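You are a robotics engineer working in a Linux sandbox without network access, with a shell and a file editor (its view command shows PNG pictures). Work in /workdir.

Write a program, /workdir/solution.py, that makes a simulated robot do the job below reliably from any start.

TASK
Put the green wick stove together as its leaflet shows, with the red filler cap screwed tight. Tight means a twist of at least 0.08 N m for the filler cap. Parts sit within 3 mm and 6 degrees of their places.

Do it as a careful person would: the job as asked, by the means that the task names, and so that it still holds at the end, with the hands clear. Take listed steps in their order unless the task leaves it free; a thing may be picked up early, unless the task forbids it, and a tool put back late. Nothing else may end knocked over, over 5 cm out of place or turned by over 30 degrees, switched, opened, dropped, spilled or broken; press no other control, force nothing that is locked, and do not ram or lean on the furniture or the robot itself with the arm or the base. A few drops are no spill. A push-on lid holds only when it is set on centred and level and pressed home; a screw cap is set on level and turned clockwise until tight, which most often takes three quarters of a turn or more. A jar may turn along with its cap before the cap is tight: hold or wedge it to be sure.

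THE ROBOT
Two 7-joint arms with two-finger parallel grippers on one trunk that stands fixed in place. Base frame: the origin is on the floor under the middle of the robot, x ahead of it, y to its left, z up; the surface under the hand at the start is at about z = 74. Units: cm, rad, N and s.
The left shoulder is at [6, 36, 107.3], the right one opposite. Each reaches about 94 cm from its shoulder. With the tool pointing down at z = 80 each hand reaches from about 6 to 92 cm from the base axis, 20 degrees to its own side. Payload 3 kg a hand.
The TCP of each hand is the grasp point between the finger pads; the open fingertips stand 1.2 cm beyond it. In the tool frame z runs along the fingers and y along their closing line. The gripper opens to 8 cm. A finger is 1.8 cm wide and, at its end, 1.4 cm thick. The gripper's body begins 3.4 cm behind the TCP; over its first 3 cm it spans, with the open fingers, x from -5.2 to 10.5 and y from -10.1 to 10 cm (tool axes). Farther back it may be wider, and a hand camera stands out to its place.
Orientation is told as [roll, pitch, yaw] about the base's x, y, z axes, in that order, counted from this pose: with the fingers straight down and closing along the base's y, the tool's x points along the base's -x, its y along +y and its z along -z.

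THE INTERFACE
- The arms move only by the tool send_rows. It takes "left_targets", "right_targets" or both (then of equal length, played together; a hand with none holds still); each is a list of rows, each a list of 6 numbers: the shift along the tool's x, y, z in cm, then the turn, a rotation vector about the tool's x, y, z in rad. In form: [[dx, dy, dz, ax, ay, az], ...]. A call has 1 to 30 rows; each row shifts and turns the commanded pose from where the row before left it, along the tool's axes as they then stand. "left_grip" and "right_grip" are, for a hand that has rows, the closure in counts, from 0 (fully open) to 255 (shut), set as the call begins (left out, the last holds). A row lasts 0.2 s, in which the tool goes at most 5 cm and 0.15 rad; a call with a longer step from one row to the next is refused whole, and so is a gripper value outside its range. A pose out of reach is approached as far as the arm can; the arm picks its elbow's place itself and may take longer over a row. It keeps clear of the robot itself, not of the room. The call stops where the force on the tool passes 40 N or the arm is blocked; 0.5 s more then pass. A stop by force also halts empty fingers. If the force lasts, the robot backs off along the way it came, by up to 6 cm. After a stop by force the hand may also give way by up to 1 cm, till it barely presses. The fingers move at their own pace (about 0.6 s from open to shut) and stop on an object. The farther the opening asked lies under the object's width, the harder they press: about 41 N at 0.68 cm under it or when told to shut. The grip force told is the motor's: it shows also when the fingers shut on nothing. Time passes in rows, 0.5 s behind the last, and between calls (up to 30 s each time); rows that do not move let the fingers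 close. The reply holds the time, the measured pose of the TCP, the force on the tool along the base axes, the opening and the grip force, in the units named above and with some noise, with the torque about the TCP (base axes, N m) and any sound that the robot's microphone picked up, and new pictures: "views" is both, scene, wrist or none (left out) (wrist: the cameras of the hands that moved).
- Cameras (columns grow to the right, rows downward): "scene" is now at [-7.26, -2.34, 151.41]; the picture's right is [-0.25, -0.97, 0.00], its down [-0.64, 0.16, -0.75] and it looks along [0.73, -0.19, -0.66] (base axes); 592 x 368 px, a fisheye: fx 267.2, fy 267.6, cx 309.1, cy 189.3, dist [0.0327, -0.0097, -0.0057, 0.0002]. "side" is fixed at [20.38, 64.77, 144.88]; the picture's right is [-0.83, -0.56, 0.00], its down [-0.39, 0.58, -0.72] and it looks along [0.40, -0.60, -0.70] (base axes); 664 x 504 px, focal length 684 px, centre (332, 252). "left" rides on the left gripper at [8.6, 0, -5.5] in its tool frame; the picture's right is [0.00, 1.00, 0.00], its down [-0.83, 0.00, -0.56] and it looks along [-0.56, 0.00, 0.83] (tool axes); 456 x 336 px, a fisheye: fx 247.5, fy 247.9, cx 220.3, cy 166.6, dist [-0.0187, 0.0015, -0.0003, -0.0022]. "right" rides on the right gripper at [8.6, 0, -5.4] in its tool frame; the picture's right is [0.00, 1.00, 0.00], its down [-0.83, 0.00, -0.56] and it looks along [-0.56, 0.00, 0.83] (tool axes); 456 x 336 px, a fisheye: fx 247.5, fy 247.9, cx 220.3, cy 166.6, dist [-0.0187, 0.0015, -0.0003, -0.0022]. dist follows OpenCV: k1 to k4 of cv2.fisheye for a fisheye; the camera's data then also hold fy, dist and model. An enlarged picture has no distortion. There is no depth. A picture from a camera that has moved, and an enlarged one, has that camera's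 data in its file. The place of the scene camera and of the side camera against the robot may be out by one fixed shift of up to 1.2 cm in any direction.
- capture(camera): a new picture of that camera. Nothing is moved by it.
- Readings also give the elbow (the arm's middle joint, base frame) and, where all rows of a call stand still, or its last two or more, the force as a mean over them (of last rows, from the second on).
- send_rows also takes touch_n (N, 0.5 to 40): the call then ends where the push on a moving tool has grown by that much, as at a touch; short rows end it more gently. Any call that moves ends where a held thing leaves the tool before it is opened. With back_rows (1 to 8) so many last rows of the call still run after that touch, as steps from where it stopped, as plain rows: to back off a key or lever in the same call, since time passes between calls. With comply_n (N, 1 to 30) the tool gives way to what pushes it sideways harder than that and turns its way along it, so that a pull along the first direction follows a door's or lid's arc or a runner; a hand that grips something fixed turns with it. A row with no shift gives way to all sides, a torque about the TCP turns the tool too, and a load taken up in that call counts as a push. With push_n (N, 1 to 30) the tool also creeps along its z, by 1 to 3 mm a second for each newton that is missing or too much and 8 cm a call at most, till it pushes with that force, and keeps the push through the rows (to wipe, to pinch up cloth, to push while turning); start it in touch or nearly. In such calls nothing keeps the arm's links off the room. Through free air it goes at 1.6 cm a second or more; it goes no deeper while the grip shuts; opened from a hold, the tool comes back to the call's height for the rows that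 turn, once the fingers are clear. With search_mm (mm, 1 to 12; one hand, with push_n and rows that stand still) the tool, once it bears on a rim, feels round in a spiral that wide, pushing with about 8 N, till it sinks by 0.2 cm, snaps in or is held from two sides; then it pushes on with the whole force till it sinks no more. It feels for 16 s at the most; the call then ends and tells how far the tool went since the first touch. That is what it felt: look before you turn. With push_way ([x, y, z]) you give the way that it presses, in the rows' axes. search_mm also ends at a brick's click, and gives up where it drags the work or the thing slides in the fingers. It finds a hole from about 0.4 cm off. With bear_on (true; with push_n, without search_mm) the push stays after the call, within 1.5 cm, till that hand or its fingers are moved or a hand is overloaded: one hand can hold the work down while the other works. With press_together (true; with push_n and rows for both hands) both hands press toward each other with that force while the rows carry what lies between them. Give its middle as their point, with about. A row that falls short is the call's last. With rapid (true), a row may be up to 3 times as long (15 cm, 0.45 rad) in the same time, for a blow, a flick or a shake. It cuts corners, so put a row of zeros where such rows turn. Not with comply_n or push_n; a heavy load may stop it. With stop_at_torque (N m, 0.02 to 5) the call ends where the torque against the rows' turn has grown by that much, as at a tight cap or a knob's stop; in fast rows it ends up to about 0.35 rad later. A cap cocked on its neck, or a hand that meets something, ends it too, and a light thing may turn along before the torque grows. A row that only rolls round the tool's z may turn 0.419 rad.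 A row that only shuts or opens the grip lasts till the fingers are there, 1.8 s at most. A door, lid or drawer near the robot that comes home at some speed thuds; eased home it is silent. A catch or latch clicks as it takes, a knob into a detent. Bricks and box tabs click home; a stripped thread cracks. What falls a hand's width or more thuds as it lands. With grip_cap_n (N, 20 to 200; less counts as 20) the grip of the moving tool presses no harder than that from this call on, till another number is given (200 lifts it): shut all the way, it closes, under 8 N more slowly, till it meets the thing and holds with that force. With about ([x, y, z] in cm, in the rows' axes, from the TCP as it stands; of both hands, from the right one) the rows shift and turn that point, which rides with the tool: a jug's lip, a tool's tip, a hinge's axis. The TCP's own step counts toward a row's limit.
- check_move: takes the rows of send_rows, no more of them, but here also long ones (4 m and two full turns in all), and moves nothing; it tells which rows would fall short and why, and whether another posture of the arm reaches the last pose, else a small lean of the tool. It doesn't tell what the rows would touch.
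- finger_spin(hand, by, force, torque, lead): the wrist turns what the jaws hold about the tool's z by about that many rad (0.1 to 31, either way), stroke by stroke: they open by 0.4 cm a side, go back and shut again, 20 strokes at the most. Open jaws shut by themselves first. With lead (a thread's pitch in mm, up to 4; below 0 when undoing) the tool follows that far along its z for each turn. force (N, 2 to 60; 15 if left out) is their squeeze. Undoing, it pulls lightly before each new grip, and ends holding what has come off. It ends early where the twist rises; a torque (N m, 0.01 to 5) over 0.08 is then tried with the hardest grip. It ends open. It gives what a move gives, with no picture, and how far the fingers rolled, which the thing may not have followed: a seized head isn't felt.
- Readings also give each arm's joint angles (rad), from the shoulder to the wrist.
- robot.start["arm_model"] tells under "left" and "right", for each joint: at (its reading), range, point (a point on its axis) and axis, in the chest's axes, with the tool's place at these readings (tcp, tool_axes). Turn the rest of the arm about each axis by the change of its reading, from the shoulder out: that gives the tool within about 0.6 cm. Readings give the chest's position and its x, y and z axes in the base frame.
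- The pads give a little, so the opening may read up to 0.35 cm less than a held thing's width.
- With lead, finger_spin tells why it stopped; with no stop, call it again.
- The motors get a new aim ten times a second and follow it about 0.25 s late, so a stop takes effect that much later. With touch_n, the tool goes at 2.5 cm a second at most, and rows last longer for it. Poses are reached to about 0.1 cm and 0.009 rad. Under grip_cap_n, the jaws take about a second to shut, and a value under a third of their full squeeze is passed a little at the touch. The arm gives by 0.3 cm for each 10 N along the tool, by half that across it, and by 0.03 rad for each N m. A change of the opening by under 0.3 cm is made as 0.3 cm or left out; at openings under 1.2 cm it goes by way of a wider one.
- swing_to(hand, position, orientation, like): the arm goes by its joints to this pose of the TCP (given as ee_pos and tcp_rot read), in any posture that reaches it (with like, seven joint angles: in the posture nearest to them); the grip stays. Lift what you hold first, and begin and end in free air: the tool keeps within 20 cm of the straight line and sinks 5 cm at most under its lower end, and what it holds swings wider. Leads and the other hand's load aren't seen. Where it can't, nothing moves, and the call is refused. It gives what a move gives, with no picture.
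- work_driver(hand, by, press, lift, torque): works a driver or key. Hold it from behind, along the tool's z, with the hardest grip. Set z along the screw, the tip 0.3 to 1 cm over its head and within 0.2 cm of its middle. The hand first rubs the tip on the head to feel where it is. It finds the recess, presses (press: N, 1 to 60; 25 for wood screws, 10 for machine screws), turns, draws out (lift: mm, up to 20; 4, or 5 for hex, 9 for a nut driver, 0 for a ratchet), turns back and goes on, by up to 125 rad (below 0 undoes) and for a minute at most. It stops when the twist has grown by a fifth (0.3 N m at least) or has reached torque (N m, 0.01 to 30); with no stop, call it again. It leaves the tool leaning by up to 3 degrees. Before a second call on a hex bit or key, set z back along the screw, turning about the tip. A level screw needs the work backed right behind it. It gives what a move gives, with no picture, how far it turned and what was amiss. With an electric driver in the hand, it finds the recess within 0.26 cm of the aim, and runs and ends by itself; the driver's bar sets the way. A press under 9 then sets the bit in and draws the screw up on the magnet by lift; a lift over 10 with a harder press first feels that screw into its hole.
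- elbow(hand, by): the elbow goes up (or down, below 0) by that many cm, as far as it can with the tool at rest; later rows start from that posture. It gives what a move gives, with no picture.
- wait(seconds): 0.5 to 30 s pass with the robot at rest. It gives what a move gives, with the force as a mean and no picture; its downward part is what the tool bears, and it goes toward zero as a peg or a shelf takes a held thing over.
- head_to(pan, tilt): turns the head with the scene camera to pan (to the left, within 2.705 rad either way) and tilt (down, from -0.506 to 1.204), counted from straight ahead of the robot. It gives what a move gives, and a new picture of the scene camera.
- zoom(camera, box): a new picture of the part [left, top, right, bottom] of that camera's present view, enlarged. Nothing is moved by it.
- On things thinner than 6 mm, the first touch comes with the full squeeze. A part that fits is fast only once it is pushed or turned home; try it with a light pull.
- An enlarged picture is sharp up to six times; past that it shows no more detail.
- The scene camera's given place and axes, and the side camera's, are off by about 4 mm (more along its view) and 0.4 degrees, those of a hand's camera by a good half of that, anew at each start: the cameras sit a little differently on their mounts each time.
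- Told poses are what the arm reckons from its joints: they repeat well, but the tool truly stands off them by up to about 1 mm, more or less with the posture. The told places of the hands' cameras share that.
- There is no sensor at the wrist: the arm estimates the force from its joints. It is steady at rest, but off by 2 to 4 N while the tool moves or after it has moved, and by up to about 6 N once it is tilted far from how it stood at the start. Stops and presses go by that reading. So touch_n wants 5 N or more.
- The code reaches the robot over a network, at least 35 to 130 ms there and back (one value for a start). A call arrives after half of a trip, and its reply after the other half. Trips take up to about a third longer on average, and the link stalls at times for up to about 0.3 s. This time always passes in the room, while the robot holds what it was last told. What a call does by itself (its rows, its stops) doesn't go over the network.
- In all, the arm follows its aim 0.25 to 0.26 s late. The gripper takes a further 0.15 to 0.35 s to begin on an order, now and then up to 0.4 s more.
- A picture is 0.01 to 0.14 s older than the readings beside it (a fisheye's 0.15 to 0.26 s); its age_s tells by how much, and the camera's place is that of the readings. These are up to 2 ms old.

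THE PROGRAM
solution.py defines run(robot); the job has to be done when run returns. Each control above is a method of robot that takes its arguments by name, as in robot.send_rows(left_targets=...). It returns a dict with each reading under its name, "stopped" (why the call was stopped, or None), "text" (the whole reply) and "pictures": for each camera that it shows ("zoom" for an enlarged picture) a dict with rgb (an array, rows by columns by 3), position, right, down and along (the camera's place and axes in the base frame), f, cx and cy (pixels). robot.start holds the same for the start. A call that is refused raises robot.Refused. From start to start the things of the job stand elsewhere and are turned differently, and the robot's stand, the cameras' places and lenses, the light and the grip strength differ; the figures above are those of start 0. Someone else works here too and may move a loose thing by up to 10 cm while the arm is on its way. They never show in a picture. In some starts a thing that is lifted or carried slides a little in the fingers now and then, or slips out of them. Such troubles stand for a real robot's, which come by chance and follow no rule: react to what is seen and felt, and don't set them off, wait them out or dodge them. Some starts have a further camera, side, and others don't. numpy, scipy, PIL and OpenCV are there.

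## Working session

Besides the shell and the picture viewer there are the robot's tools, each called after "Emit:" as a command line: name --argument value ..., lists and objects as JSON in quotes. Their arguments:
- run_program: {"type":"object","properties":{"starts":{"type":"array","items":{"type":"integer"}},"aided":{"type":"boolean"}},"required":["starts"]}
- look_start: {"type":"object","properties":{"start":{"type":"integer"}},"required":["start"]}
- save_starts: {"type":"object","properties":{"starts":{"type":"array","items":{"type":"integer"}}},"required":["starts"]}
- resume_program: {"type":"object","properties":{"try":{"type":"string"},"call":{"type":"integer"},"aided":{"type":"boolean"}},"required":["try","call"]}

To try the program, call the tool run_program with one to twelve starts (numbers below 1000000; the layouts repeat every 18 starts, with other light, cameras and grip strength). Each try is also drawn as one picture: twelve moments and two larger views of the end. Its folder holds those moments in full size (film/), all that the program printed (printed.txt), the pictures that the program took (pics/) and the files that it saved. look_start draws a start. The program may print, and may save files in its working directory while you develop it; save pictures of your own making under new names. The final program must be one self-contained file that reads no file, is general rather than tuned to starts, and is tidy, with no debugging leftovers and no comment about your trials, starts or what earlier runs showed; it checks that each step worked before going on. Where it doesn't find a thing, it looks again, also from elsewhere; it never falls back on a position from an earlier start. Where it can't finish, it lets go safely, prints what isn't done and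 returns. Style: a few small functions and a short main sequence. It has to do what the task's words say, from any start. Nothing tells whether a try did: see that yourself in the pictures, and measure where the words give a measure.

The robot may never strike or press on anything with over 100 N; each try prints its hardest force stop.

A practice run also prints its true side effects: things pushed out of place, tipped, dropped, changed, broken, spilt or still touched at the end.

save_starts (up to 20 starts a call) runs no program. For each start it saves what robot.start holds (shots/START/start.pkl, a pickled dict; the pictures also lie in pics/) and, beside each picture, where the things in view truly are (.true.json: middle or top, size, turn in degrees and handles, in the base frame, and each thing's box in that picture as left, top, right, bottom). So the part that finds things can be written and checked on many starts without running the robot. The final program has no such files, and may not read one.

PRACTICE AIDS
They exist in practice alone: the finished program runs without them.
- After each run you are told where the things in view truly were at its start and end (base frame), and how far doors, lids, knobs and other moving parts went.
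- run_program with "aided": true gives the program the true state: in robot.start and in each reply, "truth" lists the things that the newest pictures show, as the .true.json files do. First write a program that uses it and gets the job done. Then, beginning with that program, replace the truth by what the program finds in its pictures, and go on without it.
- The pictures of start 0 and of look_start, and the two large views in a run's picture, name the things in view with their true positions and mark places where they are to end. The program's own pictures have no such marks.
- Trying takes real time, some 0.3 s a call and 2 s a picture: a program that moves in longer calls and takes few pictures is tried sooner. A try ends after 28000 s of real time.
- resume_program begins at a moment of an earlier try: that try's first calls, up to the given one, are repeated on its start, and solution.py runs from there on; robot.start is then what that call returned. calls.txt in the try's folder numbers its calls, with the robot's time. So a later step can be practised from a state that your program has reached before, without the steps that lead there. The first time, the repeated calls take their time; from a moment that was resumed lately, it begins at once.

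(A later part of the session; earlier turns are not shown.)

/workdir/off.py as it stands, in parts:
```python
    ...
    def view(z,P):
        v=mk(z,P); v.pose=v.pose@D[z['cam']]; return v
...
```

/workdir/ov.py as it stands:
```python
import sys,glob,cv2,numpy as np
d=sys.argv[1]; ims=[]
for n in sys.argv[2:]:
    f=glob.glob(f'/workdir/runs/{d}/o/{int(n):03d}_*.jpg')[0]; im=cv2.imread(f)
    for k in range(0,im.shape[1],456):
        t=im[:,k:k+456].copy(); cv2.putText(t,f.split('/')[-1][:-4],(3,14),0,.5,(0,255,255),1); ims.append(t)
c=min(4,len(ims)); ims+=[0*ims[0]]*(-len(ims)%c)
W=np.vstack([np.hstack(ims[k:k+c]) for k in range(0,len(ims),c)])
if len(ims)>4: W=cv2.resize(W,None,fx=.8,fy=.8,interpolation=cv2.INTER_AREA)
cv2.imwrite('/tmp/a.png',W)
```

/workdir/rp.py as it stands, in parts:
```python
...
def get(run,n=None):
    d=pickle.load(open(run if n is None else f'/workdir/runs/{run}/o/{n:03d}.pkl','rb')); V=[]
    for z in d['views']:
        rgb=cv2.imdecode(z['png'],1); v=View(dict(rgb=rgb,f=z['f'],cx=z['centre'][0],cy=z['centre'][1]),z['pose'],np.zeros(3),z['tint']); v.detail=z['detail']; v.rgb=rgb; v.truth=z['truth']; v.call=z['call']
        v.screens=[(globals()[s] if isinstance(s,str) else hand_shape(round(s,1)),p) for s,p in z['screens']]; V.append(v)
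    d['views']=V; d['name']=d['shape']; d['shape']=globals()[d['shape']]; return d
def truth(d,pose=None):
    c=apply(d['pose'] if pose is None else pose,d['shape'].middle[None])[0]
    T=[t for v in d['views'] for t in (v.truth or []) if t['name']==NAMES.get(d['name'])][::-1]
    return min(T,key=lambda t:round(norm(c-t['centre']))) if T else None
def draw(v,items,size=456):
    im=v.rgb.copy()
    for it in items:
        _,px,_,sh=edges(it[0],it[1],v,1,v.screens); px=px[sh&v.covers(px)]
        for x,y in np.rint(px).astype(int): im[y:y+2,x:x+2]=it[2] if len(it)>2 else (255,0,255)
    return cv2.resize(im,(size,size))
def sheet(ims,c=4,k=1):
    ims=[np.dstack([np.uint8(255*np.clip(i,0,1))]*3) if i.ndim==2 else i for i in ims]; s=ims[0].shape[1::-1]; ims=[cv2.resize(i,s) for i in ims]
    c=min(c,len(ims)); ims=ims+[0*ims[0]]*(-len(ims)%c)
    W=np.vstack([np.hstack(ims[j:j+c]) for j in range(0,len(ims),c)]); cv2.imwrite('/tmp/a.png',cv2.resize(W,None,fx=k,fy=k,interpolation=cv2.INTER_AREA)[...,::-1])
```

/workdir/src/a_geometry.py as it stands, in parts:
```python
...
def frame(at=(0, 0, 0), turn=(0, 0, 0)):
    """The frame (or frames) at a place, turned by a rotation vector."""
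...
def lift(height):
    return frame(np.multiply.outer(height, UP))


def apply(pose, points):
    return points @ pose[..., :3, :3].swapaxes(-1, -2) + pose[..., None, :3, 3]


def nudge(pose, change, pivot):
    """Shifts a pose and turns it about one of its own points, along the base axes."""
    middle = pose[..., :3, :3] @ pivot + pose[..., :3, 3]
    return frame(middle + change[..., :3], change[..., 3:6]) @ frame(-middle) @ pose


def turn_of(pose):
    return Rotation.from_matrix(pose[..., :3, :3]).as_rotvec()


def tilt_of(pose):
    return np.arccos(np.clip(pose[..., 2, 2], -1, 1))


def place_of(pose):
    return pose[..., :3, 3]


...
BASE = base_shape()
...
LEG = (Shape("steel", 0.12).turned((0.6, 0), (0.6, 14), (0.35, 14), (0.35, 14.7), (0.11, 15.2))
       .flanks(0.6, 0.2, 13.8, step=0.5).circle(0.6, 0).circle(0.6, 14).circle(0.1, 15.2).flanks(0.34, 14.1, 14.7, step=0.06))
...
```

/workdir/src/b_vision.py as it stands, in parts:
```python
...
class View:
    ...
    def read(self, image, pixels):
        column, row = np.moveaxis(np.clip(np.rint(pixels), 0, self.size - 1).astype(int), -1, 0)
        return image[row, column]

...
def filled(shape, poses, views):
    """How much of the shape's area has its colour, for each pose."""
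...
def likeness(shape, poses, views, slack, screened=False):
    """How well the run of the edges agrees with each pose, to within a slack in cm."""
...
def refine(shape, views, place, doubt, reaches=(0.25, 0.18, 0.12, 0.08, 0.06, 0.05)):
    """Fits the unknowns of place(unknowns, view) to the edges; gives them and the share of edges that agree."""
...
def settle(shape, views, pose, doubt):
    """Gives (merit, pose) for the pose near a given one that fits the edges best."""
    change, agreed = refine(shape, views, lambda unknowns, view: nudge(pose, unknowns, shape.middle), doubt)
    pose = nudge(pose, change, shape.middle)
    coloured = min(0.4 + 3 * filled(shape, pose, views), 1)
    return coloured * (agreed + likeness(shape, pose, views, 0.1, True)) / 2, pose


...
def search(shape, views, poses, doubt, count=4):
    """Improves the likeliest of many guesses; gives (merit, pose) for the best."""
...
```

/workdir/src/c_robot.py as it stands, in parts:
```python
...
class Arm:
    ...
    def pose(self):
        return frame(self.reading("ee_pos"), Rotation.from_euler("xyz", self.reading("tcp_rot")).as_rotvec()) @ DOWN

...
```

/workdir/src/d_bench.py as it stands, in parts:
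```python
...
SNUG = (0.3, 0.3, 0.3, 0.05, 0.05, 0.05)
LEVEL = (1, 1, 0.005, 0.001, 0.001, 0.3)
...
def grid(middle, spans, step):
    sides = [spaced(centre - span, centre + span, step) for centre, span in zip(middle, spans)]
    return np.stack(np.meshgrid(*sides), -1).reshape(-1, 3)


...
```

View /tmp/a.png

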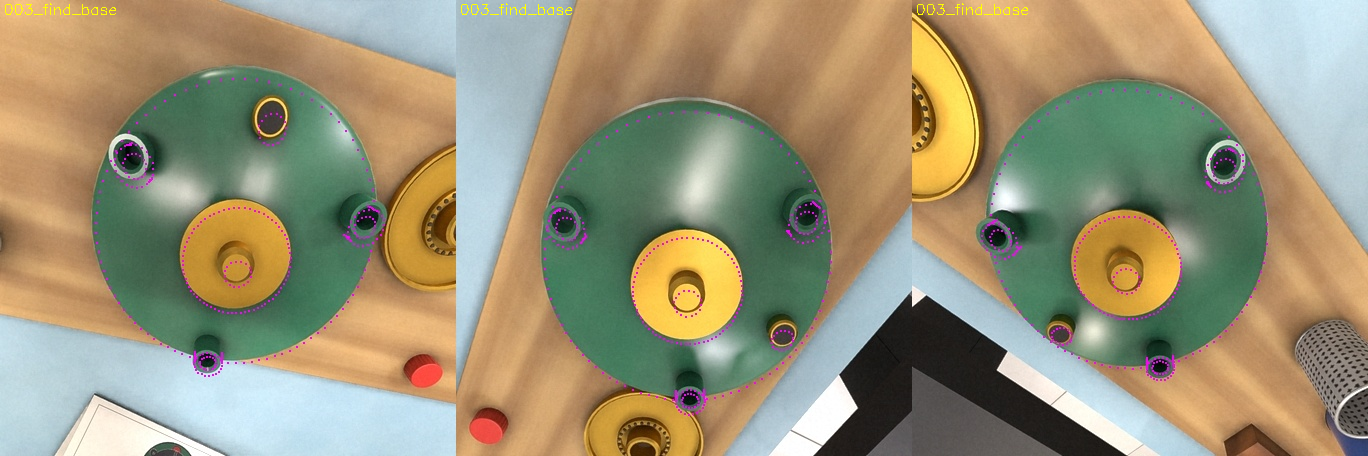

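```bash
cd /workdir && cat > t11.py <<'EOF'
from rp import *
import re
rng=np.random.default_rng(1)
def cal(base,views,doubt,reaches):
    def place(unknowns, view):
        seen = view.pose @ inv(frame(unknowns[:, 6:9], unknowns[:, 9:])) @ inv(view.pose)
        return seen @ nudge(base, unknowns[:, :6], BASE.middle)
    u,a=refine(BASE,views,place,doubt,reaches)
    return nudge(base,u[:6],BASE.middle),frame(u[6:9],u[9:]),a,u
R=(1.0,0.8,0.6,0.5,0.4,0.3,0.2,0.15,0.12,0.08,0.06,0.05,0.05)
D=(*LEVEL, 0.25, 0.25, 0.4, 0.005, 0.005, 0.005)
for run in sorted(glob.glob('runs/017*')):
  for n in (3,4):
    try: d=get(run.split('/')[1],n)
    except Exception: continue
    if d['who']!='find_base' or len(d['views'])<3: continue
    V=d['views']; P=[v.pose.copy() for v in V]; t=truth(d)
    b,e,a,u=cal(d['pose'],V,D,R)
    out=f"{run[-8:]} {n} agreed {a:.2f} cam {u[6:9]} {np.degrees(u[9:])} berr {(place_of(b)-t['centre'])[:2]} yaw {np.degrees(turn_of(b)[2]):.2f}"
    devs=[]
    for k in range(6):
        E=frame(rng.normal(size=3)*[.3,.3,.5],rng.normal(size=3)*.005)
        for v,p in zip(V,P): v.pose=p@e@E
        g=frame(grid((0, 0, 0), (3, 3, 0), 0.5)) @ d['pose']
        b0=search(BASE,V,g,LEVEL)[1]
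        b2,e2,a2,u2=cal(b0,V,D,R)
        r=E@e2
        devs.append(f"{norm(apply(r,np.array([[0,0,15.]]))[0]-[0,0,15]):.2f}/{a2:.2f}")
    print(out,' '.join(devs),flush=True)
EOF
time python t11.py
```

```text
7_start0 3 agreed 0.89 cam [-0.07 -0.11 -0.1 ] [-0.23 -0.09 -0.06] berr [0.07 0.04] yaw -1.44 0.02/0.89 0.01/0.89 0.01/0.89 0.02/0.89 0.87/0.36 0.83/0.36
7_start0 4 agreed 0.86 cam [ 0.08 -0.04 -0.12] [0.57 0.07 0.01] berr [ 0.06 -0.08] yaw -1.60 0.02/0.86 0.01/0.86 0.01/0.86 0.03/0.86 0.01/0.86 0.03/0.86
7_start1 3 agreed 0.90 cam [ 0.03 -0.11  0.3 ] [-0.2   0.06  0.04] berr [0.19 0.03] yaw 1.45 0.01/0.90 0.02/0.90 0.00/0.90 0.01/0.90 0.00/0.90 0.01/0.90
7_start1 4 agreed 0.87 cam [ 0.2  -0.13 -0.27] [ 0.02  0.05 -0.01] berr [ 0.09 -0.01] yaw 1.65 0.01/0.87 0.01/0.87 1.01/0.38 0.01/0.87 0.01/0.87 0.01/0.87
_start10 3 agreed 0.88 cam [-0.33  0.13  0.08] [ 0.03 -0.17 -0.05] berr [-0.06  0.04] yaw -0.10 0.01/0.88 0.01/0.88 0.02/0.89 0.03/0.89 0.01/0.89 0.03/0.89
_start11 3 agreed 0.86 cam [ 0.12  0.13 -0.22] [0.06 0.14 0.07] berr [ 0.02 -0.01] yaw 2.46 0.03/0.86 0.02/0.86 0.03/0.86 0.02/0.86 0.02/0.86 0.01/0.86
_start11 4 agreed 0.85 cam [ 0.06  0.04 -0.16] [ 0.2  -0.01 -0.01] berr [-0.08  0.01] yaw 2.36 0.01/0.85 0.01/0.85 0.01/0.85 0.03/0.85 0.02/0.85 0.02/0.85
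_start13 3 agreed 0.87 cam [-0.07  0.04 -0.1 ] [ 0.14 -0.15 -0.09] berr [-0.07  0.  ] yaw -0.37 0.02/0.87 0.03/0.87 0.01/0.87 0.04/0.87 0.01/0.87 0.01/0.87
_start13 4 agreed 0.85 cam [ 0.15 -0.03  0.33] [0.31 0.15 0.06] berr [0.09 0.02] yaw -0.84 0.03/0.85 0.02/0.85 0.01/0.85 0.02/0.85 0.01/0.85 0.01/0.85
_start16 3 agreed 0.90 cam [-0.21 -0.08 -0.18] [ 0.17 -0.01  0.04] berr [ 0.02 -0.16] yaw 2.34 0.01/0.90 0.01/0.90 0.02/0.90 0.01/0.90 0.02/0.90 0.01/0.90
_start16 4 agreed 0.90 cam [-0.01 -0.01  0.12] [-0.11  0.03  0.03] berr [-0.12  0.03] yaw 2.50 0.01/0.90 0.01/0.90 0.02/0.90 0.01/0.90 0.01/0.90 0.01/0.91
7_start4 3 agreed 0.89 cam [0.   0.15 0.57] [-0.07  0.14  0.08] berr [ 0.01 -0.04] yaw 1.42 0.01/0.89 0.02/0.89 0.01/0.89 0.02/0.89 0.01/0.89 0.01/0.89
7_start4 4 agreed 0.84 cam [ 0.01 -0.01 -0.08] [ 0.07 -0.15 -0.1 ] berr [0.03 0.04] yaw 1.75 0.02/0.84 0.02/0.84 0.01/0.84 0.03/0.84 0.03/0.84 0.03/0.84
7_start5 3 agreed 0.86 cam [ 0.14 -0.28  0.11] [-0.16 -0.02 -0.09] berr [0.09 0.02] yaw -1.70 0.02/0.86 0.01/0.86 0.02/0.86 0.02/0.86 0.02/0.86 0.02/0.86
7_start5 4 agreed 0.82 cam [-0.13  0.05  0.19] [ 0.26 -0.17  0.02] berr [ 0.01 -0.12] yaw -1.84 0.03/0.82 0.01/0.82 0.01/0.82 0.93/0.33 0.01/0.82 0.03/0.82
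7_start6 3 agreed 0.87 cam [ 0.13  0.04 -0.13] [-0.12  0.12  0.05] berr [0.23 0.05] yaw -0.78 0.02/0.86 0.02/0.86 0.02/0.87 0.02/0.87 0.02/0.87 0.03/0.86
7_start6 4 agreed 0.89 cam [ 0.07  0.24 -0.41] [-0.01 -0.01 -0.02] berr [ 0.12 -0.06] yaw -0.54 0.02/0.89 0.04/0.89 0.01/0.89 0.01/0.89 0.02/0.89 0.01/0.89
7_start7 3 agreed 0.89 cam [-0.1   0.27  0.45] [ 0.02 -0.03  0.01] berr [-0.11 -0.04] yaw -1.28 0.01/0.89 0.02/0.89 0.05/0.89 0.02/0.89 0.01/0.89 0.03/0.88
7_start7 4 agreed 0.90 cam [-0.09  0.2   0.33] [0.14 0.03 0.04] berr [-0.05  0.02] yaw -1.32 0.01/0.89 0.00/0.90 0.01/0.89 0.02/0.90 0.01/0.90 0.02/0.89
7_start8 3 agreed 0.89 cam [0.02 0.08 0.1 ] [-0.09 -0.08 -0.06] berr [0.05 0.03] yaw 0.63 0.02/0.89 0.02/0.89 0.02/0.89 1.25/0.39 0.04/0.88 0.00/0.89
7_start8 4 agreed 0.84 cam [ 0.02  0.13 -0.31] [0.13 0.06 0.03] berr [-0.02 -0.02] yaw 0.59 0.04/0.84 0.02/0.84 0.01/0.85 0.02/0.84 0.03/0.84 0.01/0.84
7_start9 3 agreed 0.87 cam [-0.06  0.05 -0.09] [0.22 0.2  0.15] berr [-0.17 -0.07] yaw 0.07 0.00/0.87 0.03/0.87 0.01/0.87 0.02/0.86 0.02/0.87 0.03/0.87
7_start9 4 agreed 0.91 cam [ 0.09  0.08 -0.51] [-0.01 -0.1  -0.09] berr [0.   0.03] yaw 0.27 0.03/0.91 0.05/0.91 0.01/0.92 0.00/0.91 0.00/0.92 0.00/0.91
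real	1m50.326s
user	1m48.505s
sys	0m1.960s
```

```bash
cd /workdir && grep -n "leg" runs/017_start16/log.txt | head -5 | cut -c1-100; sed -n '/is_seated heat shield True/,$p' runs/017_start16/log.txt | cut -c1-200 | head -90
```

```text
11:[49 75s]   #8 spot stove leg 0.70 [ 42.95 -22.26  82.41] tilt 1.2 err [ 0.15 -0.06 -0.09] true ti
12:[49 75s]   #9 spot stove leg 0.71 [ 43.11 -28.01  82.48] tilt 0.8 err [ 0.11 -0.01 -0.02] true ti
13:[49 75s]   #10 spot stove leg 0.73 [ 43.39 -33.85  82.53] tilt 1.5 err [ 0.09 -0.05  0.03] true t
122:[358 555s]   #73 inspect stove leg 0.86 [ 42.74 -22.32  82.6 ] tilt 0.2 err [-0.06 -0.12  0.1 ] 
123:[358 555s] is_seated first leg False [ -7.98 -26.02   0.08]
[350 545s] is_seated heat shield True [-0.23 -0.    7.65]
[358 555s]   #73 inspect stove leg 0.86 [ 42.74 -22.32  82.6 ] tilt 0.2 err [-0.06 -0.12  0.1 ] true tilt 0
[358 555s] is_seated first leg False [ -7.98 -26.02   0.08]
[359 555s] plan first leg right final grip [ 0.  -0.  12.8] 0.0 pick [ 42.76 -22.33  87.8 ] lean 0 heading 132 wound 1.2 place [57.69  4.3  92.71] lean 0 heading 167 wound 1.5
[363 560s]   #74 confirm stove leg 0.78 [ 42.78 -22.36  82.58] tilt 0.2 err [-0.02 -0.16  0.08] true tilt 0
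[367 566s]   #75 confirm stove leg 0.80 [ 42.77 -22.32  82.56] tilt 0.2 err [-0.03 -0.12  0.06] true tilt 0
[371 570s]   #76 examine stove leg 0.78 [ 42.73 -22.32  87.05] tilt 0.1 err [-0.07 -0.02  0.05] true tilt 0
[371 570s] examine foot in tool [ 0.05  0.07 12.82] axis [-0. -0. -1.] opening 1.19
[376 578s]   #77 examine stove leg 0.81 [57.59  4.35 92.76] tilt 0.6 err [-0.01 -0.05  0.16] true tilt 0
[376 578s] examine foot in tool [-0.04  0.08 12.82] axis [ 0. -0. -1.] opening 1.19
[378 579s]   #78 track_base stove base 0.80 [49.66  3.99 79.29] tilt 0.2 err [-0.04 -0.11 -0.01] true tilt 0
[381 586s]    stop send_rows stopped in row 17 (right hand): TOUCH [[0.1, -0.3, 1.2]]
[383 587s]   #79 examine stove leg 0.76 [57.7   4.29 87.66] tilt 0.5 err [ 0.1  -0.11  0.16] true tilt 0
[383 587s] examine foot in tool [ 0.02  0.1  12.8 ] axis [-0. -0. -1.] opening 1.19
[386 592s] let_go
[399 614s]   #80 track_base stove base 0.75 [49.52  4.11 79.3 ] tilt 0.1 err [-0.18  0.01 -0.  ] true tilt 0
[399 614s]   #81 inspect stove leg 0.84 [57.59  4.4  87.59] tilt 0.1 err [-0.11  0.    0.09] true tilt 0
[399 614s] is_seated first leg True [ 8.07 -0.04  5.09]
[409 631s]   #82 inspect stove leg 0.87 [ 43.   -28.14  82.61] tilt 0.2 err [ 0.   -0.14  0.11] true tilt 0
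[409 631s] is_seated second leg False [ -7.87 -31.95   0.07]
[410 631s] plan second leg right final grip [ 0.   0.  12.8] 0.0 pick [ 43.02 -28.15  87.81] lean 0 heading 55 wound -0.0 place [45.22 10.89 92.68] lean 0 heading 77 wound -0.3
[414 637s]   #83 confirm stove leg 0.78 [ 43.04 -28.12  82.57] tilt 0.1 err [ 0.04 -0.12  0.07] true tilt 0
[418 643s]   #84 confirm stove leg 0.79 [ 43.08 -28.12  82.53] tilt 0.1 err [ 0.08 -0.12  0.03] true tilt 0
[422 647s]   #85 examine stove leg 0.64 [ 44.23 -26.15  85.8 ] tilt 19.9 err [1.13 1.85 0.6 ] true tilt 0
[422 647s] examine foot in tool [-4.88  0.36 13.59] axis [ 0.34 -0.03 -0.94] opening 1.06
[427 656s]   #86 examine stove leg 0.62 [45.04 10.63 92.71] tilt 3.2 err [ 0.34  2.23 -0.29] true tilt 23
[427 656s] examine foot in tool [-4.22  0.54 13.78] axis [ 0.29 -0.04 -0.96] opening 1.06
[429 657s]   #87 track_base stove base 0.71 [49.69  3.97 79.3 ] tilt 0.1 err [-0.01 -0.13 -0.  ] true tilt 0
[432 661s]    stop send_rows stopped in row 7 (right hand): TOUCH [[0.4, -0.1, 1.6]]
[434 662s]   #88 examine stove leg 0.63 [45.44 10.94 90.25] tilt 0.9 err [ 0.44  2.44 -0.25] true tilt 20
[434 662s] examine foot in tool [-4.57  0.64 13.72] axis [ 0.31 -0.05 -0.95] opening 1.06
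[437 665s]   #89 examine stove leg 0.62 [45.43 10.92 91.24] tilt 1.8 err [ 0.43  2.42 -0.26] true tilt 20
[437 665s] examine foot in tool [-4.65  0.62 13.68] axis [ 0.32 -0.05 -0.94] opening 1.06
[439 666s]   #90 track_base stove base 0.70 [49.76  3.95 79.3 ] tilt 0.1 err [ 0.06 -0.15 -0.  ] true tilt 0
[442 670s]    stop send_rows stopped in row 7 (right hand): TOUCH [[-0.1, -0.7, 2.1]]
[444 671s]   #91 examine stove leg 0.64 [45.5  10.76 90.25] tilt 0.7 err [ 0.4   2.26 -0.25] true tilt 20
[444 671s] examine foot in tool [-4.56  0.68 13.73] axis [ 0.31 -0.05 -0.95] opening 1.06
[447 674s]   #92 examine stove leg 0.62 [45.56 10.85 91.31] tilt 0.5 err [ 0.46  2.35 -0.19] true tilt 20
[447 674s] examine foot in tool [-4.81  0.68 13.58] axis [ 0.33 -0.05 -0.94] opening 1.06
[449 675s]   #93 track_base stove base 0.69 [49.73  3.96 79.3 ] tilt 0.1 err [ 0.03 -0.14 -0.  ] true tilt 0
[452 679s]    stop send_rows stopped in row 6 (right hand): TOUCH [[1.4, -1.3, 3.0]]
[454 680s]   #94 examine stove leg 0.63 [45.42 10.73 90.3 ] tilt 0.4 err [ 0.42  2.23 -0.2 ] true tilt 20
[454 680s] examine foot in tool [-4.84  0.74 13.57] axis [ 0.34 -0.05 -0.94] opening 1.06
[457 682s]   #95 examine stove leg 0.61 [45.45 10.66 91.21] tilt 1.4 err [ 0.45  2.16 -0.29] true tilt 20
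[457 682s] examine foot in tool [-4.64  0.7  13.74] axis [ 0.32 -0.05 -0.95] opening 1.06
[459 684s]   #96 track_base stove base 0.71 [49.76  3.95 79.29] tilt 0.2 err [ 0.06 -0.15 -0.01] true tilt 0
[462 688s]    stop send_rows stopped in row 7 (right hand): TOUCH [[1.1, -0.3, 1.8]]
[464 689s]   #97 examine stove leg 0.62 [45.51 10.87 90.24] tilt 0.4 err [ 0.51  2.27 -0.26] true tilt 19
[464 689s] examine foot in tool [-4.77  0.7  13.73] axis [ 0.32 -0.05 -0.95] opening 1.06
[465 690s] TROUBLE the second leg does not go into its seat
[471 702s]    stop send_rows stopped in row 20 (right hand): TOUCH [[0.2, -1.6, 2.9]]
[474 706s] let_go
[476 708s] recover
[487 726s]   #98 inspect stove leg 0.15 [41.64 22.44 81.2 ] tilt 4.2 err [-0.16 -2.46  5.7 ] true tilt 90
[487 726s]   #99 inspect stove leg 0.51 [42.11 22.9  80.92] tilt 44.0 err [ 0.31 -2.    5.42] true tilt 90
[487 726s]   #100 inspect stove leg 0.50 [41.38 21.57 75.4 ] tilt 92.0 err [-0.42 -3.33 -0.1 ] true tilt 90
[491 730s]   #101 spot stove leg 0.43 [29.   19.37 74.63] tilt 87.1 err [-12.8   -5.53  -0.87] true tilt 90
[495 733s]   #102 spot stove leg 0.41 [21.73 29.63 74.63] tilt 95.7 err [-20.07   4.73  -0.87] true tilt 90
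[505 741s]   #103 spot stove leaflet 0.66 [81.91 21.11 87.24] tilt 0.0
[505 741s]   #104 spot stove leg -0.01 [ 41.6  -27.3   82.59] tilt 1.3 err [-1.7   6.5   0.09] true tilt 0
[505 741s]   #105 spot stove leg 0.73 [ 43.33 -33.8   82.54] tilt 1.0 err [ 0.03 -0.    0.04] true tilt 0
[505 741s]   #106 spot pan support 0.73 [45.34 41.62 76.11] tilt 0.3 err [-0.25 -0.06  0.01] true tilt 0
[505 741s] survey
[509 749s]   #107 spot stove leg 0.53 [ 20.79 -30.76  74.31] tilt 101.1 err [-22.51   3.04  -8.19] true tilt 0
[513 753s]   #108 spot stove leg 0.35 [ 45.68 -39.88  74.87] tilt 97.2 err [ 2.38 -6.08 -7.63] true tilt 0
[517 757s]   #109 spot stove leg 0.48 [ 27.54 -30.36  81.62] tilt 0.4 err [-15.76   3.44  -0.88] true tilt 0
[521 762s]   #110 spot stove leg 0.43 [77.99  0.73 74.99] tilt 83.2 err [ 20.29  -3.67 -12.51] true tilt 0
[528 770s]   #111 spot stove leg 0.51 [21.72 30.63 75.15] tilt 95.1 err [-20.08   5.73  -0.35] true tilt 90
[532 774s]   #112 spot stove leg 0.71 [74.16 28.27 74.47] tilt 97.0 err [ 16.46  23.87 -13.03] true tilt 0
[540 784s]   #113 inspect stove leg 0.51 [74.41 27.98 74.66] tilt 90.0 err [ 16.71  23.58 -12.84] true tilt 0
[540 784s]   #114 inspect stove leg 0.63 [75.73 32.74 74.5 ] tilt 92.5 err [33.93  7.84 -1.  ] true tilt 90
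[540 784s]   #115 inspect stove leg 0.63 [75.55 32.09 74.42] tilt 92.7 err [33.75  7.19 -1.08] true tilt 90
[544 791s]   #116 spot stove leg 0.60 [55.08 52.56 74.8 ] tilt 91.5 err [13.28 27.66 -0.7 ] true tilt 90
[548 797s]   #117 spot stove leg 0.74 [63.32 59.51 74.89] tilt 90.5 err [21.52 34.61 -0.61] true tilt 90
[556 806s]   #118 inspect stove leg 0.25 [62.74 59.51 74.93] tilt 88.8 err [20.94 34.61 -0.57] true tilt 90
[556 806s]   #119 inspect stove leg 0.27 [61.66 59.51 72.33] tilt 93.0 err [19.86 34.61 -3.17] true tilt 90
[556 806s]   #120 inspect stove leg 0.32 [61.88 61.22 74.22] tilt 87.2 err [20.08 36.32 -1.28] true tilt 90
[559 812s] END ['filler cap', 'burner ring', 'inner chimney', 'outer chimney', 'heat shield', 'first leg'] 81cpu
```

```bash
cd /workdir && sed -n '/is_seated inner chimney True/,$p' runs/017_start9/log.txt | cut -c1-200 | head -40; echo; sed -n '/is_seated heat shield True/,$p' runs/017_start4/log.txt | cut -c1-200 | head -30; cat t8.py
```

```text
[205 373s] is_seated inner chimney True [0.08 0.08 7.59]
[216 397s]   #43 inspect outer chimney 0.82 [ 59.66 -21.28  79.52] tilt 0.0 err [-0.24  0.02  0.02] true tilt 0
[216 397s] is_seated outer chimney False [ 11.68 -16.68   0.03]
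[217 397s] plan outer chimney right final grip [-0.  -0.   7.9] 0.0 pick [ 59.66 -21.28  82.82] lean 0 heading 40 wound -0.4 place [47.83 -4.73 90.4 ] lean 0 heading 76 wound -0.1
[222 404s]   #44 confirm outer chimney 0.84 [ 59.67 -21.28  79.51] tilt 0.4 err [-0.23  0.02  0.01] true tilt 0
[226 410s]   #45 confirm outer chimney 0.80 [ 59.67 -21.28  79.49] tilt 0.5 err [-0.23  0.02 -0.01] true tilt 0
[230 415s]   #46 examine outer chimney 0.79 [ 59.62 -21.18  83.94] tilt 0.5 err [-0.18  0.02 -0.06] true tilt 0
[230 415s] examine foot in tool [-0.11  0.06  7.93] axis [ 0.  0. -1.] opening 5.72
[231 417s]    stop send_rows stopped in row 3 (right hand): the held thing left the tool; the commanded pose is now the measured one [[-0.7, -1.4, -0.5]]
[231 417s] TROUBLE the right hand did not get there: stopped in row 3 (right hand): the held thing left the tool; the commanded pose is now the measured one
[234 421s] recover
[242 430s]   #47 inspect outer chimney 0.19 [ 61.74 -21.29  79.23] tilt 9.4 err [-3.66 -0.39  2.33] true tilt 90
[242 430s]   #48 inspect outer chimney 0.32 [ 63.46 -21.97  79.02] tilt 26.9 err [-1.94 -1.07  2.12] true tilt 90
[242 430s]   #49 inspect outer chimney 0.36 [ 63.75 -21.17  77.43] tilt 81.4 err [-1.65 -0.27  0.53] true tilt 90
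[246 436s]   #50 spot outer chimney 0.54 [ 64.97 -21.07  77.34] tilt 77.8 err [-0.43 -0.17  0.44] true tilt 90
[254 446s]   #51 inspect outer chimney 0.56 [ 65.19 -21.    77.01] tilt 85.9 err [-0.21 -0.1   0.11] true tilt 90
[254 446s]   #52 inspect outer chimney 0.61 [ 65.21 -20.94  76.63] tilt 88.2 err [-0.19 -0.04 -0.27] true tilt 90
[254 446s]   #53 inspect outer chimney 0.67 [ 65.19 -20.95  76.92] tilt 89.5 err [-0.21 -0.05  0.02] true tilt 90
[258 451s]   #54 spot outer chimney 0.63 [ 65.55 -21.03  76.57] tilt 97.5 err [ 0.15 -0.13 -0.33] true tilt 90
[265 461s]   #55 inspect outer chimney 0.67 [ 65.21 -20.96  76.88] tilt 90.7 err [-0.19 -0.06 -0.02] true tilt 90
[265 461s]   #56 inspect outer chimney 0.67 [ 65.21 -20.97  76.91] tilt 90.1 err [-0.19 -0.07  0.01] true tilt 90
[265 461s]   #57 inspect outer chimney 0.67 [ 65.21 -20.97  76.92] tilt 89.9 err [-0.19 -0.07  0.02] true tilt 90
[275 471s]   #58 spot stove leaflet 0.67 [77.06 10.03 87.25] tilt 0.1
[275 471s]   #59 spot heat shield 0.90 [ 58.16 -38.08  80.47] tilt 0.3 err [-0.44  0.42  0.37] true tilt 0
[275 471s]   #60 spot stove leg 0.76 [ 40.16 -30.76  82.51] tilt 1.2 err [ 0.16 -0.06  0.01] true tilt 0
[275 471s]   #61 spot stove leg 0.73 [ 40.13 -36.53  82.43] tilt 0.2 err [ 0.13 -0.03 -0.07] true tilt 0
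[275 471s]   #62 spot stove leg 0.72 [ 40.18 -42.33  82.44] tilt 0.5 err [ 0.18 -0.03 -0.06] true tilt 0
[275 471s]   #63 spot outer chimney 0.67 [ 65.41 -20.86  76.9 ] tilt 90.2 err [ 0.01  0.04 -0.  ] true tilt 90
[275 471s]   #64 spot pan support 0.76 [51.72 32.32 76.19] tilt 0.3 err [-0.17  0.03  0.08] true tilt 0
[275 471s] survey
[283 494s]   #65 inspect outer chimney 0.66 [ 65.18 -21.    76.91] tilt 89.4 err [-0.22 -0.1   0.01] true tilt 90
[283 494s]   #66 inspect outer chimney 0.67 [ 65.18 -21.    76.92] tilt 89.3 err [-0.22 -0.1   0.02] true tilt 90
[283 494s]   #67 inspect outer chimney 0.67 [ 65.18 -21.    76.92] tilt 89.3 err [-0.22 -0.1   0.02] true tilt 90
[287 502s]   #68 spot outer chimney 0.40 [ 20.92 -35.54  76.57] tilt 84.3 err [-44.48 -14.64  -0.33] true tilt 90
[291 508s]   #69 spot outer chimney 0.62 [ 63.87 -34.12  76.9 ] tilt 89.9 err [ -1.53 -13.22  -0.  ] true tilt 90
[295 513s]   #70 spot outer chimney 0.50 [ 21.39 -40.35  79.01] tilt 13.7 err [-44.01 -19.45   2.11] true tilt 90
[298 517s]   #71 spot outer chimney 0.70 [ 65.16 -20.98  76.84] tilt 90.2 err [-0.24 -0.08 -0.06] true tilt 90
[306 528s]   #72 inspect outer chimney 0.68 [ 65.14 -21.    76.96] tilt 90.2 err [-0.26 -0.1   0.06] true tilt 90
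[306 528s]   #73 inspect outer chimney 0.67 [ 65.14 -21.    76.96] tilt 90.2 err [-0.26 -0.1   0.06] true tilt 90
[306 528s]   #74 inspect outer chimney 0.68 [ 65.14 -21.    76.96] tilt 90.2 err [-0.26 -0.1   0.06] true tilt 90

[1080 1568s] is_seated heat shield True [0.   0.11 7.59]
[1091 1589s]   #247 inspect stove leg 0.81 [ 34.3  -31.26  82.41] tilt 0.0 err [ 0.   -0.06 -0.09] true tilt 0
[1091 1589s] is_seated first leg False [ -8.19 -26.05  -0.11]
[1092 1589s] plan first leg right final grip [ 0.   0.  12.8] 12.0 pick [ 34.3  -31.26  87.61] lean 12 heading 43 wound -0.2 place [49.56 -4.7  92.78] lean 12 heading 47 wound -0.6
[1097 1596s]   #248 confirm stove leg 0.81 [ 34.18 -31.41  82.93] tilt 0.1 err [-0.12 -0.21  0.43] true tilt 0
[1101 1602s]   #249 confirm stove leg 0.54 [ 34.17 -31.41  82.42] tilt 0.5 err [-0.13 -0.21 -0.08] true tilt 0
[1105 1606s]   #250 examine stove leg 0.81 [ 34.27 -31.51  87.39] tilt 0.1 err [-0.03 -0.21  0.39] true tilt 0
[1105 1606s] examine foot in tool [-2.4  -0.13 12.04] axis [ 0.21  0.   -0.98] opening 1.17
[1110 1614s]   #251 examine stove leg 0.77 [49.64 -4.77 92.9 ] tilt 0.6 err [-0.06 -0.27  0.5 ] true tilt 0
[1110 1614s] examine foot in tool [-2.39 -0.09 12.  ] axis [ 0.21  0.   -0.98] opening 1.17
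[1112 1616s]   #252 track_base stove base 0.72 [41.29 -5.18 79.35] tilt 0.3 err [-0.21 -0.18  0.05] true tilt 0
[1115 1622s]    stop send_rows stopped in row 17 (right hand): TOUCH [[0.0, 1.9, 1.9]]
[1117 1623s]   #253 examine stove leg 0.79 [49.38 -4.98 87.98] tilt 0.9 err [-0.12 -0.28  0.48] true tilt 0
[1117 1623s] examine foot in tool [-2.48 -0.14 11.96] axis [ 0.22  0.   -0.98] opening 1.16
[1120 1626s]   #254 examine stove leg 0.81 [49.3  -5.04 91.39] tilt 0.6 err [-0.1  -0.24  0.49] true tilt 0
[1120 1626s] examine foot in tool [-2.41 -0.15 11.97] axis [ 0.22  0.   -0.98] opening 1.16
[1122 1628s]   #255 track_base stove base 0.69 [41.38 -5.24 79.35] tilt 0.3 err [-0.12 -0.24  0.05] true tilt 0
[1125 1633s]    stop send_rows stopped in row 16 (right hand): TOUCH [[0.0, 1.3, 2.7]]
[1127 1634s]   #256 examine stove leg 0.77 [49.43 -5.03 87.95] tilt 0.3 err [-0.07 -0.23  0.45] true tilt 0
[1127 1634s] examine foot in tool [-2.39 -0.12 11.99] axis [ 0.21  0.   -0.98] opening 1.16
[1130 1637s]   #257 examine stove leg 0.80 [49.39 -5.05 91.37] tilt 0.4 err [-0.11 -0.25  0.47] true tilt 0
[1130 1637s] examine foot in tool [-2.43 -0.12 11.98] axis [ 0.22  0.   -0.98] opening 1.16
[1132 1639s]   #258 track_base stove base 0.69 [41.32 -5.22 79.36] tilt 0.3 err [-0.18 -0.22  0.06] true tilt 0
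[1135 1645s]    stop send_rows stopped in row 16 (right hand): TOUCH [[0.5, 0.8, 2.5]]
[1137 1646s]   #259 examine stove leg 0.81 [49.32 -5.01 87.97] tilt 0.6 err [-0.08 -0.31  0.47] true tilt 1
[1137 1646s] examine foot in tool [-2.38 -0.16 12.  ] axis [ 0.21  0.   -0.98] opening 1.16
[1140 1649s]   #260 examine stove leg 0.80 [49.28 -4.97 91.36] tilt 0.7 err [-0.12 -0.27  0.46] true tilt 0
[1140 1649s] examine foot in tool [-2.47 -0.14 12.  ] axis [ 0.22  0.   -0.98] opening 1.16
[1142 1650s]   #261 track_base stove base 0.70 [41.36 -5.22 79.36] tilt 0.3 err [-0.14 -0.22  0.06] true tilt 0
[1145 1656s]    stop send_rows stopped in row 17 (right hand): TOUCH [[-0.2, 0.9, 2.0]]
from rp import *
import collections
R=collections.defaultdict(list)
for pat in sys.argv[1:]:
  for f in sorted(glob.glob(f'runs/{pat}*/o/*.pkl')):
    d=get(f)
    if d['name'] not in NAMES: continue
    t=truth(d); sh=d['shape']
    if t is None: ok=False
    else: ok=norm(apply(d['pose'],sh.middle[None])[0]-t['centre'])<(1.3 if sh is SUPPORT else .6 if d['who']!='spot' else 1)
    where='spot' if d['who']=='spot' else 'stove' if d['pose'][2,3]>79.5 and d['who']!='examine' else 'hand' if d['who']=='examine' else 'table'
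    R[d['name'],where,bool(ok)].append(settle(sh,d['views'],d['pose'],(.1,.1,.1,.01,.01,.01))[0])
for k in sorted(R): a=np.array(R[k]); print(k,len(a),np.percentile(a,[0,10,50,90,100]))
```

```bash
cd /workdir && python ov.py 017_start16 84 85 86 88; python - <<'EOF'
from rp import *
for n in (84,85,86):
    d=get('017_start16',n)
    for t in d['views'][-1].truth:
        if t['name']=='stove leg': print(n,{k:v for k,v in t.items()})
EOF
```

```text
84 {'name': 'stove leg', 'centre': [57.7, 4.4, 87.5], 'size': [1.2, 1.2, 15.2], 'yaw': -54.0, 'tilt': 0, 'foot_top_z': [79.9, 95.1]}
84 {'name': 'stove leg', 'centre': [43.0, -28.0, 82.5], 'size': [1.2, 1.2, 15.2], 'yaw': -88.0, 'tilt': 0, 'foot_top_z': [74.9, 90.1]}
84 {'name': 'stove leg', 'centre': [43.2, -33.8, 82.5], 'size': [1.2, 1.2, 15.2], 'yaw': -88.0, 'tilt': 0, 'foot_top_z': [74.9, 90.1]}
85 {'name': 'stove leg', 'centre': [57.7, 4.4, 87.5], 'size': [1.2, 1.2, 15.2], 'yaw': -54.0, 'tilt': 0, 'foot_top_z': [79.9, 95.1]}
85 {'name': 'stove leg', 'centre': [43.1, -28.0, 85.2], 'size': [1.2, 1.2, 15.2], 'yaw': -85.0, 'tilt': 0, 'foot_top_z': [77.6, 92.8]}
85 {'name': 'stove leg', 'centre': [43.2, -33.8, 82.5], 'size': [1.2, 1.2, 15.2], 'yaw': -88.0, 'tilt': 0, 'foot_top_z': [74.9, 90.1]}
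86 {'name': 'stove leg', 'centre': [57.7, 4.4, 87.5], 'size': [1.2, 1.2, 15.2], 'yaw': -54.0, 'tilt': 0, 'foot_top_z': [79.9, 95.1]}
86 {'name': 'stove leg', 'centre': [44.7, 8.4, 93.0], 'size': [1.2, 1.2, 15.2], 'yaw': -59.0, 'tilt': 23, 'foot_top_z': [85.7, 100.3]}
86 {'name': 'stove leg', 'centre': [43.2, -33.8, 82.5], 'size': [1.2, 1.2, 15.2], 'yaw': -88.0, 'tilt': 0, 'foot_top_z': [74.9, 90.1]}
```

View /tmp/a.png

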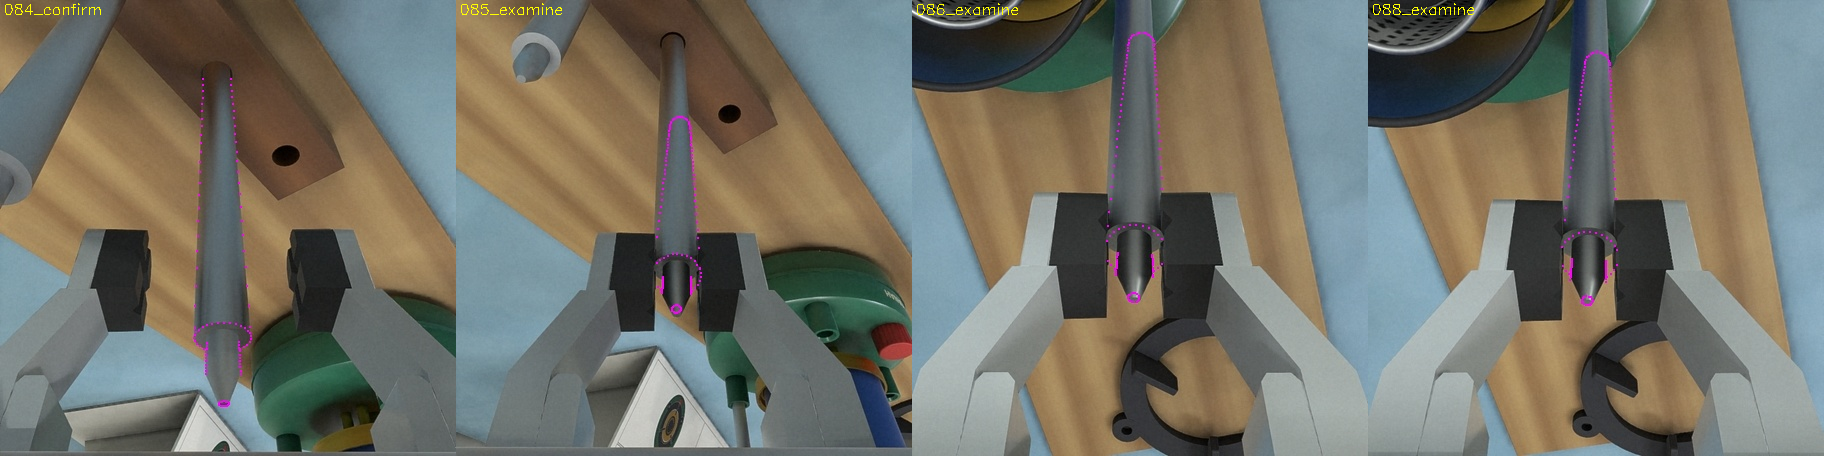

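```bash
cd /workdir && cat > t12.py <<'EOF'
from rp import *
d=get('017_start16',85); v=d['views'][0]
tool=v.screens[0][1]; print(place_of(inv(tool)@d['start']))
for s in np.arange(0,3.1,.3):
    p=lift(-s)@d['start']; t=time.time(); m,q=settle(LEG,[v],p,SNUG)
    print(f'{s:.1f} like {likeness(LEG,p,[v],.4):.2f} {likeness(LEG,p,[v],.2):.2f} {likeness(LEG,p,[v],.1):.2f} fill {filled(LEG,p,[v]):.2f} settle {m:.2f}',place_of(inv(tool)@q),np.degrees(tilt_of(q)).round(1),f'{time.time()-t:.2f}s')
p=d['pose']; print(f'like {likeness(LEG,p,[v],.4):.2f} {likeness(LEG,p,[v],.2):.2f} {likeness(LEG,p,[v],.1):.2f} fill {filled(LEG,p,[v]):.2f}')
q=settle(LEG,[v],lift(-1.8)@d['start'],SNUG)[1]
sheet([draw(v,[(LEG,q)]),draw(v,[(LEG,p)])],2,1.4)
EOF
python t12.py
```

```text
[ 0.04 -0.02 12.84]
0.0 like 0.36 0.37 0.37 fill 0.69 settle 0.46 [ 0.13 -0.06 12.94] 1.4 0.09s
0.3 like 0.33 0.31 0.31 fill 0.66 settle 0.45 [ 0.44 -0.07 13.28] 3.4 0.01s
0.6 like 0.42 0.42 0.39 fill 0.67 settle 0.46 [ 0.39 -0.11 13.39] 0.8 0.01s
0.9 like 0.55 0.58 0.53 fill 0.65 settle 0.51 [ 0.3  -0.11 13.6 ] 0.5 0.01s
1.2 like 0.60 0.63 0.59 fill 0.74 settle 0.63 [ 0.05 -0.06 14.23] 0.4 0.01s
1.5 like 0.58 0.67 0.68 fill 0.73 settle 0.79 [-0.08 -0.05 14.54] 0.3 0.01s
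1.8 like 0.58 0.61 0.60 fill 0.72 settle 0.79 [-0.08 -0.05 14.56] 0.2 0.01s
2.1 like 0.56 0.55 0.51 fill 0.66 settle 0.79 [ 0.08 -0.06 14.59] 0.8 0.01s
2.4 like 0.54 0.55 0.54 fill 0.66 settle 0.58 [-0.07 -0.05 15.25] 0.3 0.01s
2.7 like 0.53 0.52 0.45 fill 0.66 settle 0.59 [-0.12 -0.05 15.51] 0.6 0.01s
3.0 like 0.52 0.51 0.48 fill 0.64 settle 0.64 [-0.12 -0.05 15.87] 0.6 0.01s
like 0.61 0.65 0.67 fill 0.91
```

View /tmp/a.png

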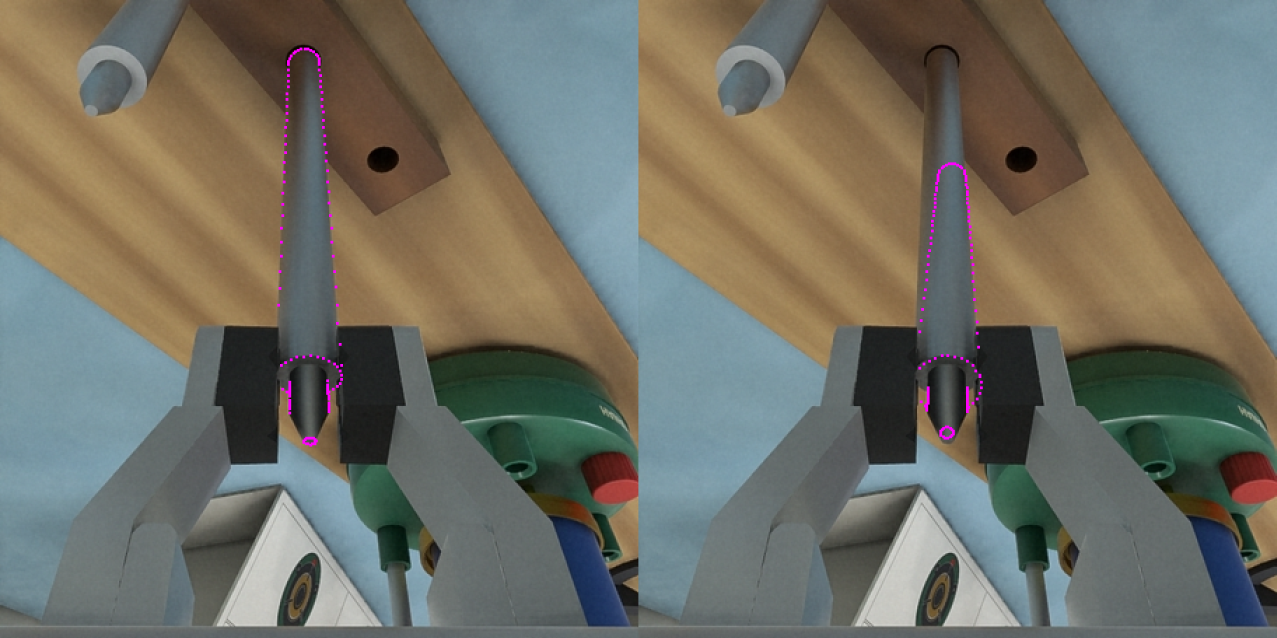

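```bash
cd /workdir && python - <<'EOF'
import glob,re,numpy as np
for f in sorted(glob.glob('runs/01[3-7]*/log.txt')):
    L=open(f).read().split('\n'); part=None; prev=None; n=0; ev=[]
    for l in L:
        m=re.search(r'\] plan (.*?) (left|right) (final|spot) grip \[(.*?)\] (\S+)',l)
        if m: part=m[1]; g=np.array(m[4].split(),float); prev=None; n+=1; lean=float(m[5])
        m=re.search(r'examine foot in tool \[(.*?)\].*opening (\S+)',l)
        if m:
            p=np.array(m[1].split(),float)
            d=(np.linalg.norm(p)-np.linalg.norm(g)) if prev is None else np.linalg.norm(p-prev)
            if abs(d)>0.55: ev.append(f"{part[:9]} {'lift' if prev is None else 'later'} {d:.1f}")
            prev=p
        if 'stop send_rows' in l and 'left the tool' in l: ev.append(f"{part[:9]} OUT@{'lift' if prev is None else 'later'} row{re.search(r'row (\d+)',l)[1]}")
    print(f.split('/')[1],n,'picks',ev)
EOF
```

```text
015_start12 5 picks []
015_start14 5 picks []
015_start15 5 picks []
015_start2 9 picks []
015_start3 6 picks ['outer chi OUT@later row4']
016_start12 16 picks ['pan suppo later 0.6', 'pan suppo later 0.6', 'pan suppo later 0.6', 'pan suppo later 0.6']
016_start14 16 picks ['pan suppo OUT@lift row4']
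016_start2 9 picks []
016_start3 6 picks ['first leg later 2.5', 'first leg later 0.6']
017_start0 10 picks ['heat shie OUT@lift row5']
017_start1 12 picks []
017_start10 0 picks []
017_start11 9 picks []
017_start13 10 picks []
017_start16 7 picks ['second le lift 1.6', 'second le later 0.7']
017_start4 19 picks ['inner chi OUT@lift row5', 'heat shie later 0.9']
017_start5 0 picks []
017_start6 11 picks []
017_start7 3 picks []
017_start8 2 picks []
017_start9 11 picks ['outer chi OUT@later row3', 'outer chi OUT@lift row4', 'outer chi OUT@later row3']
```

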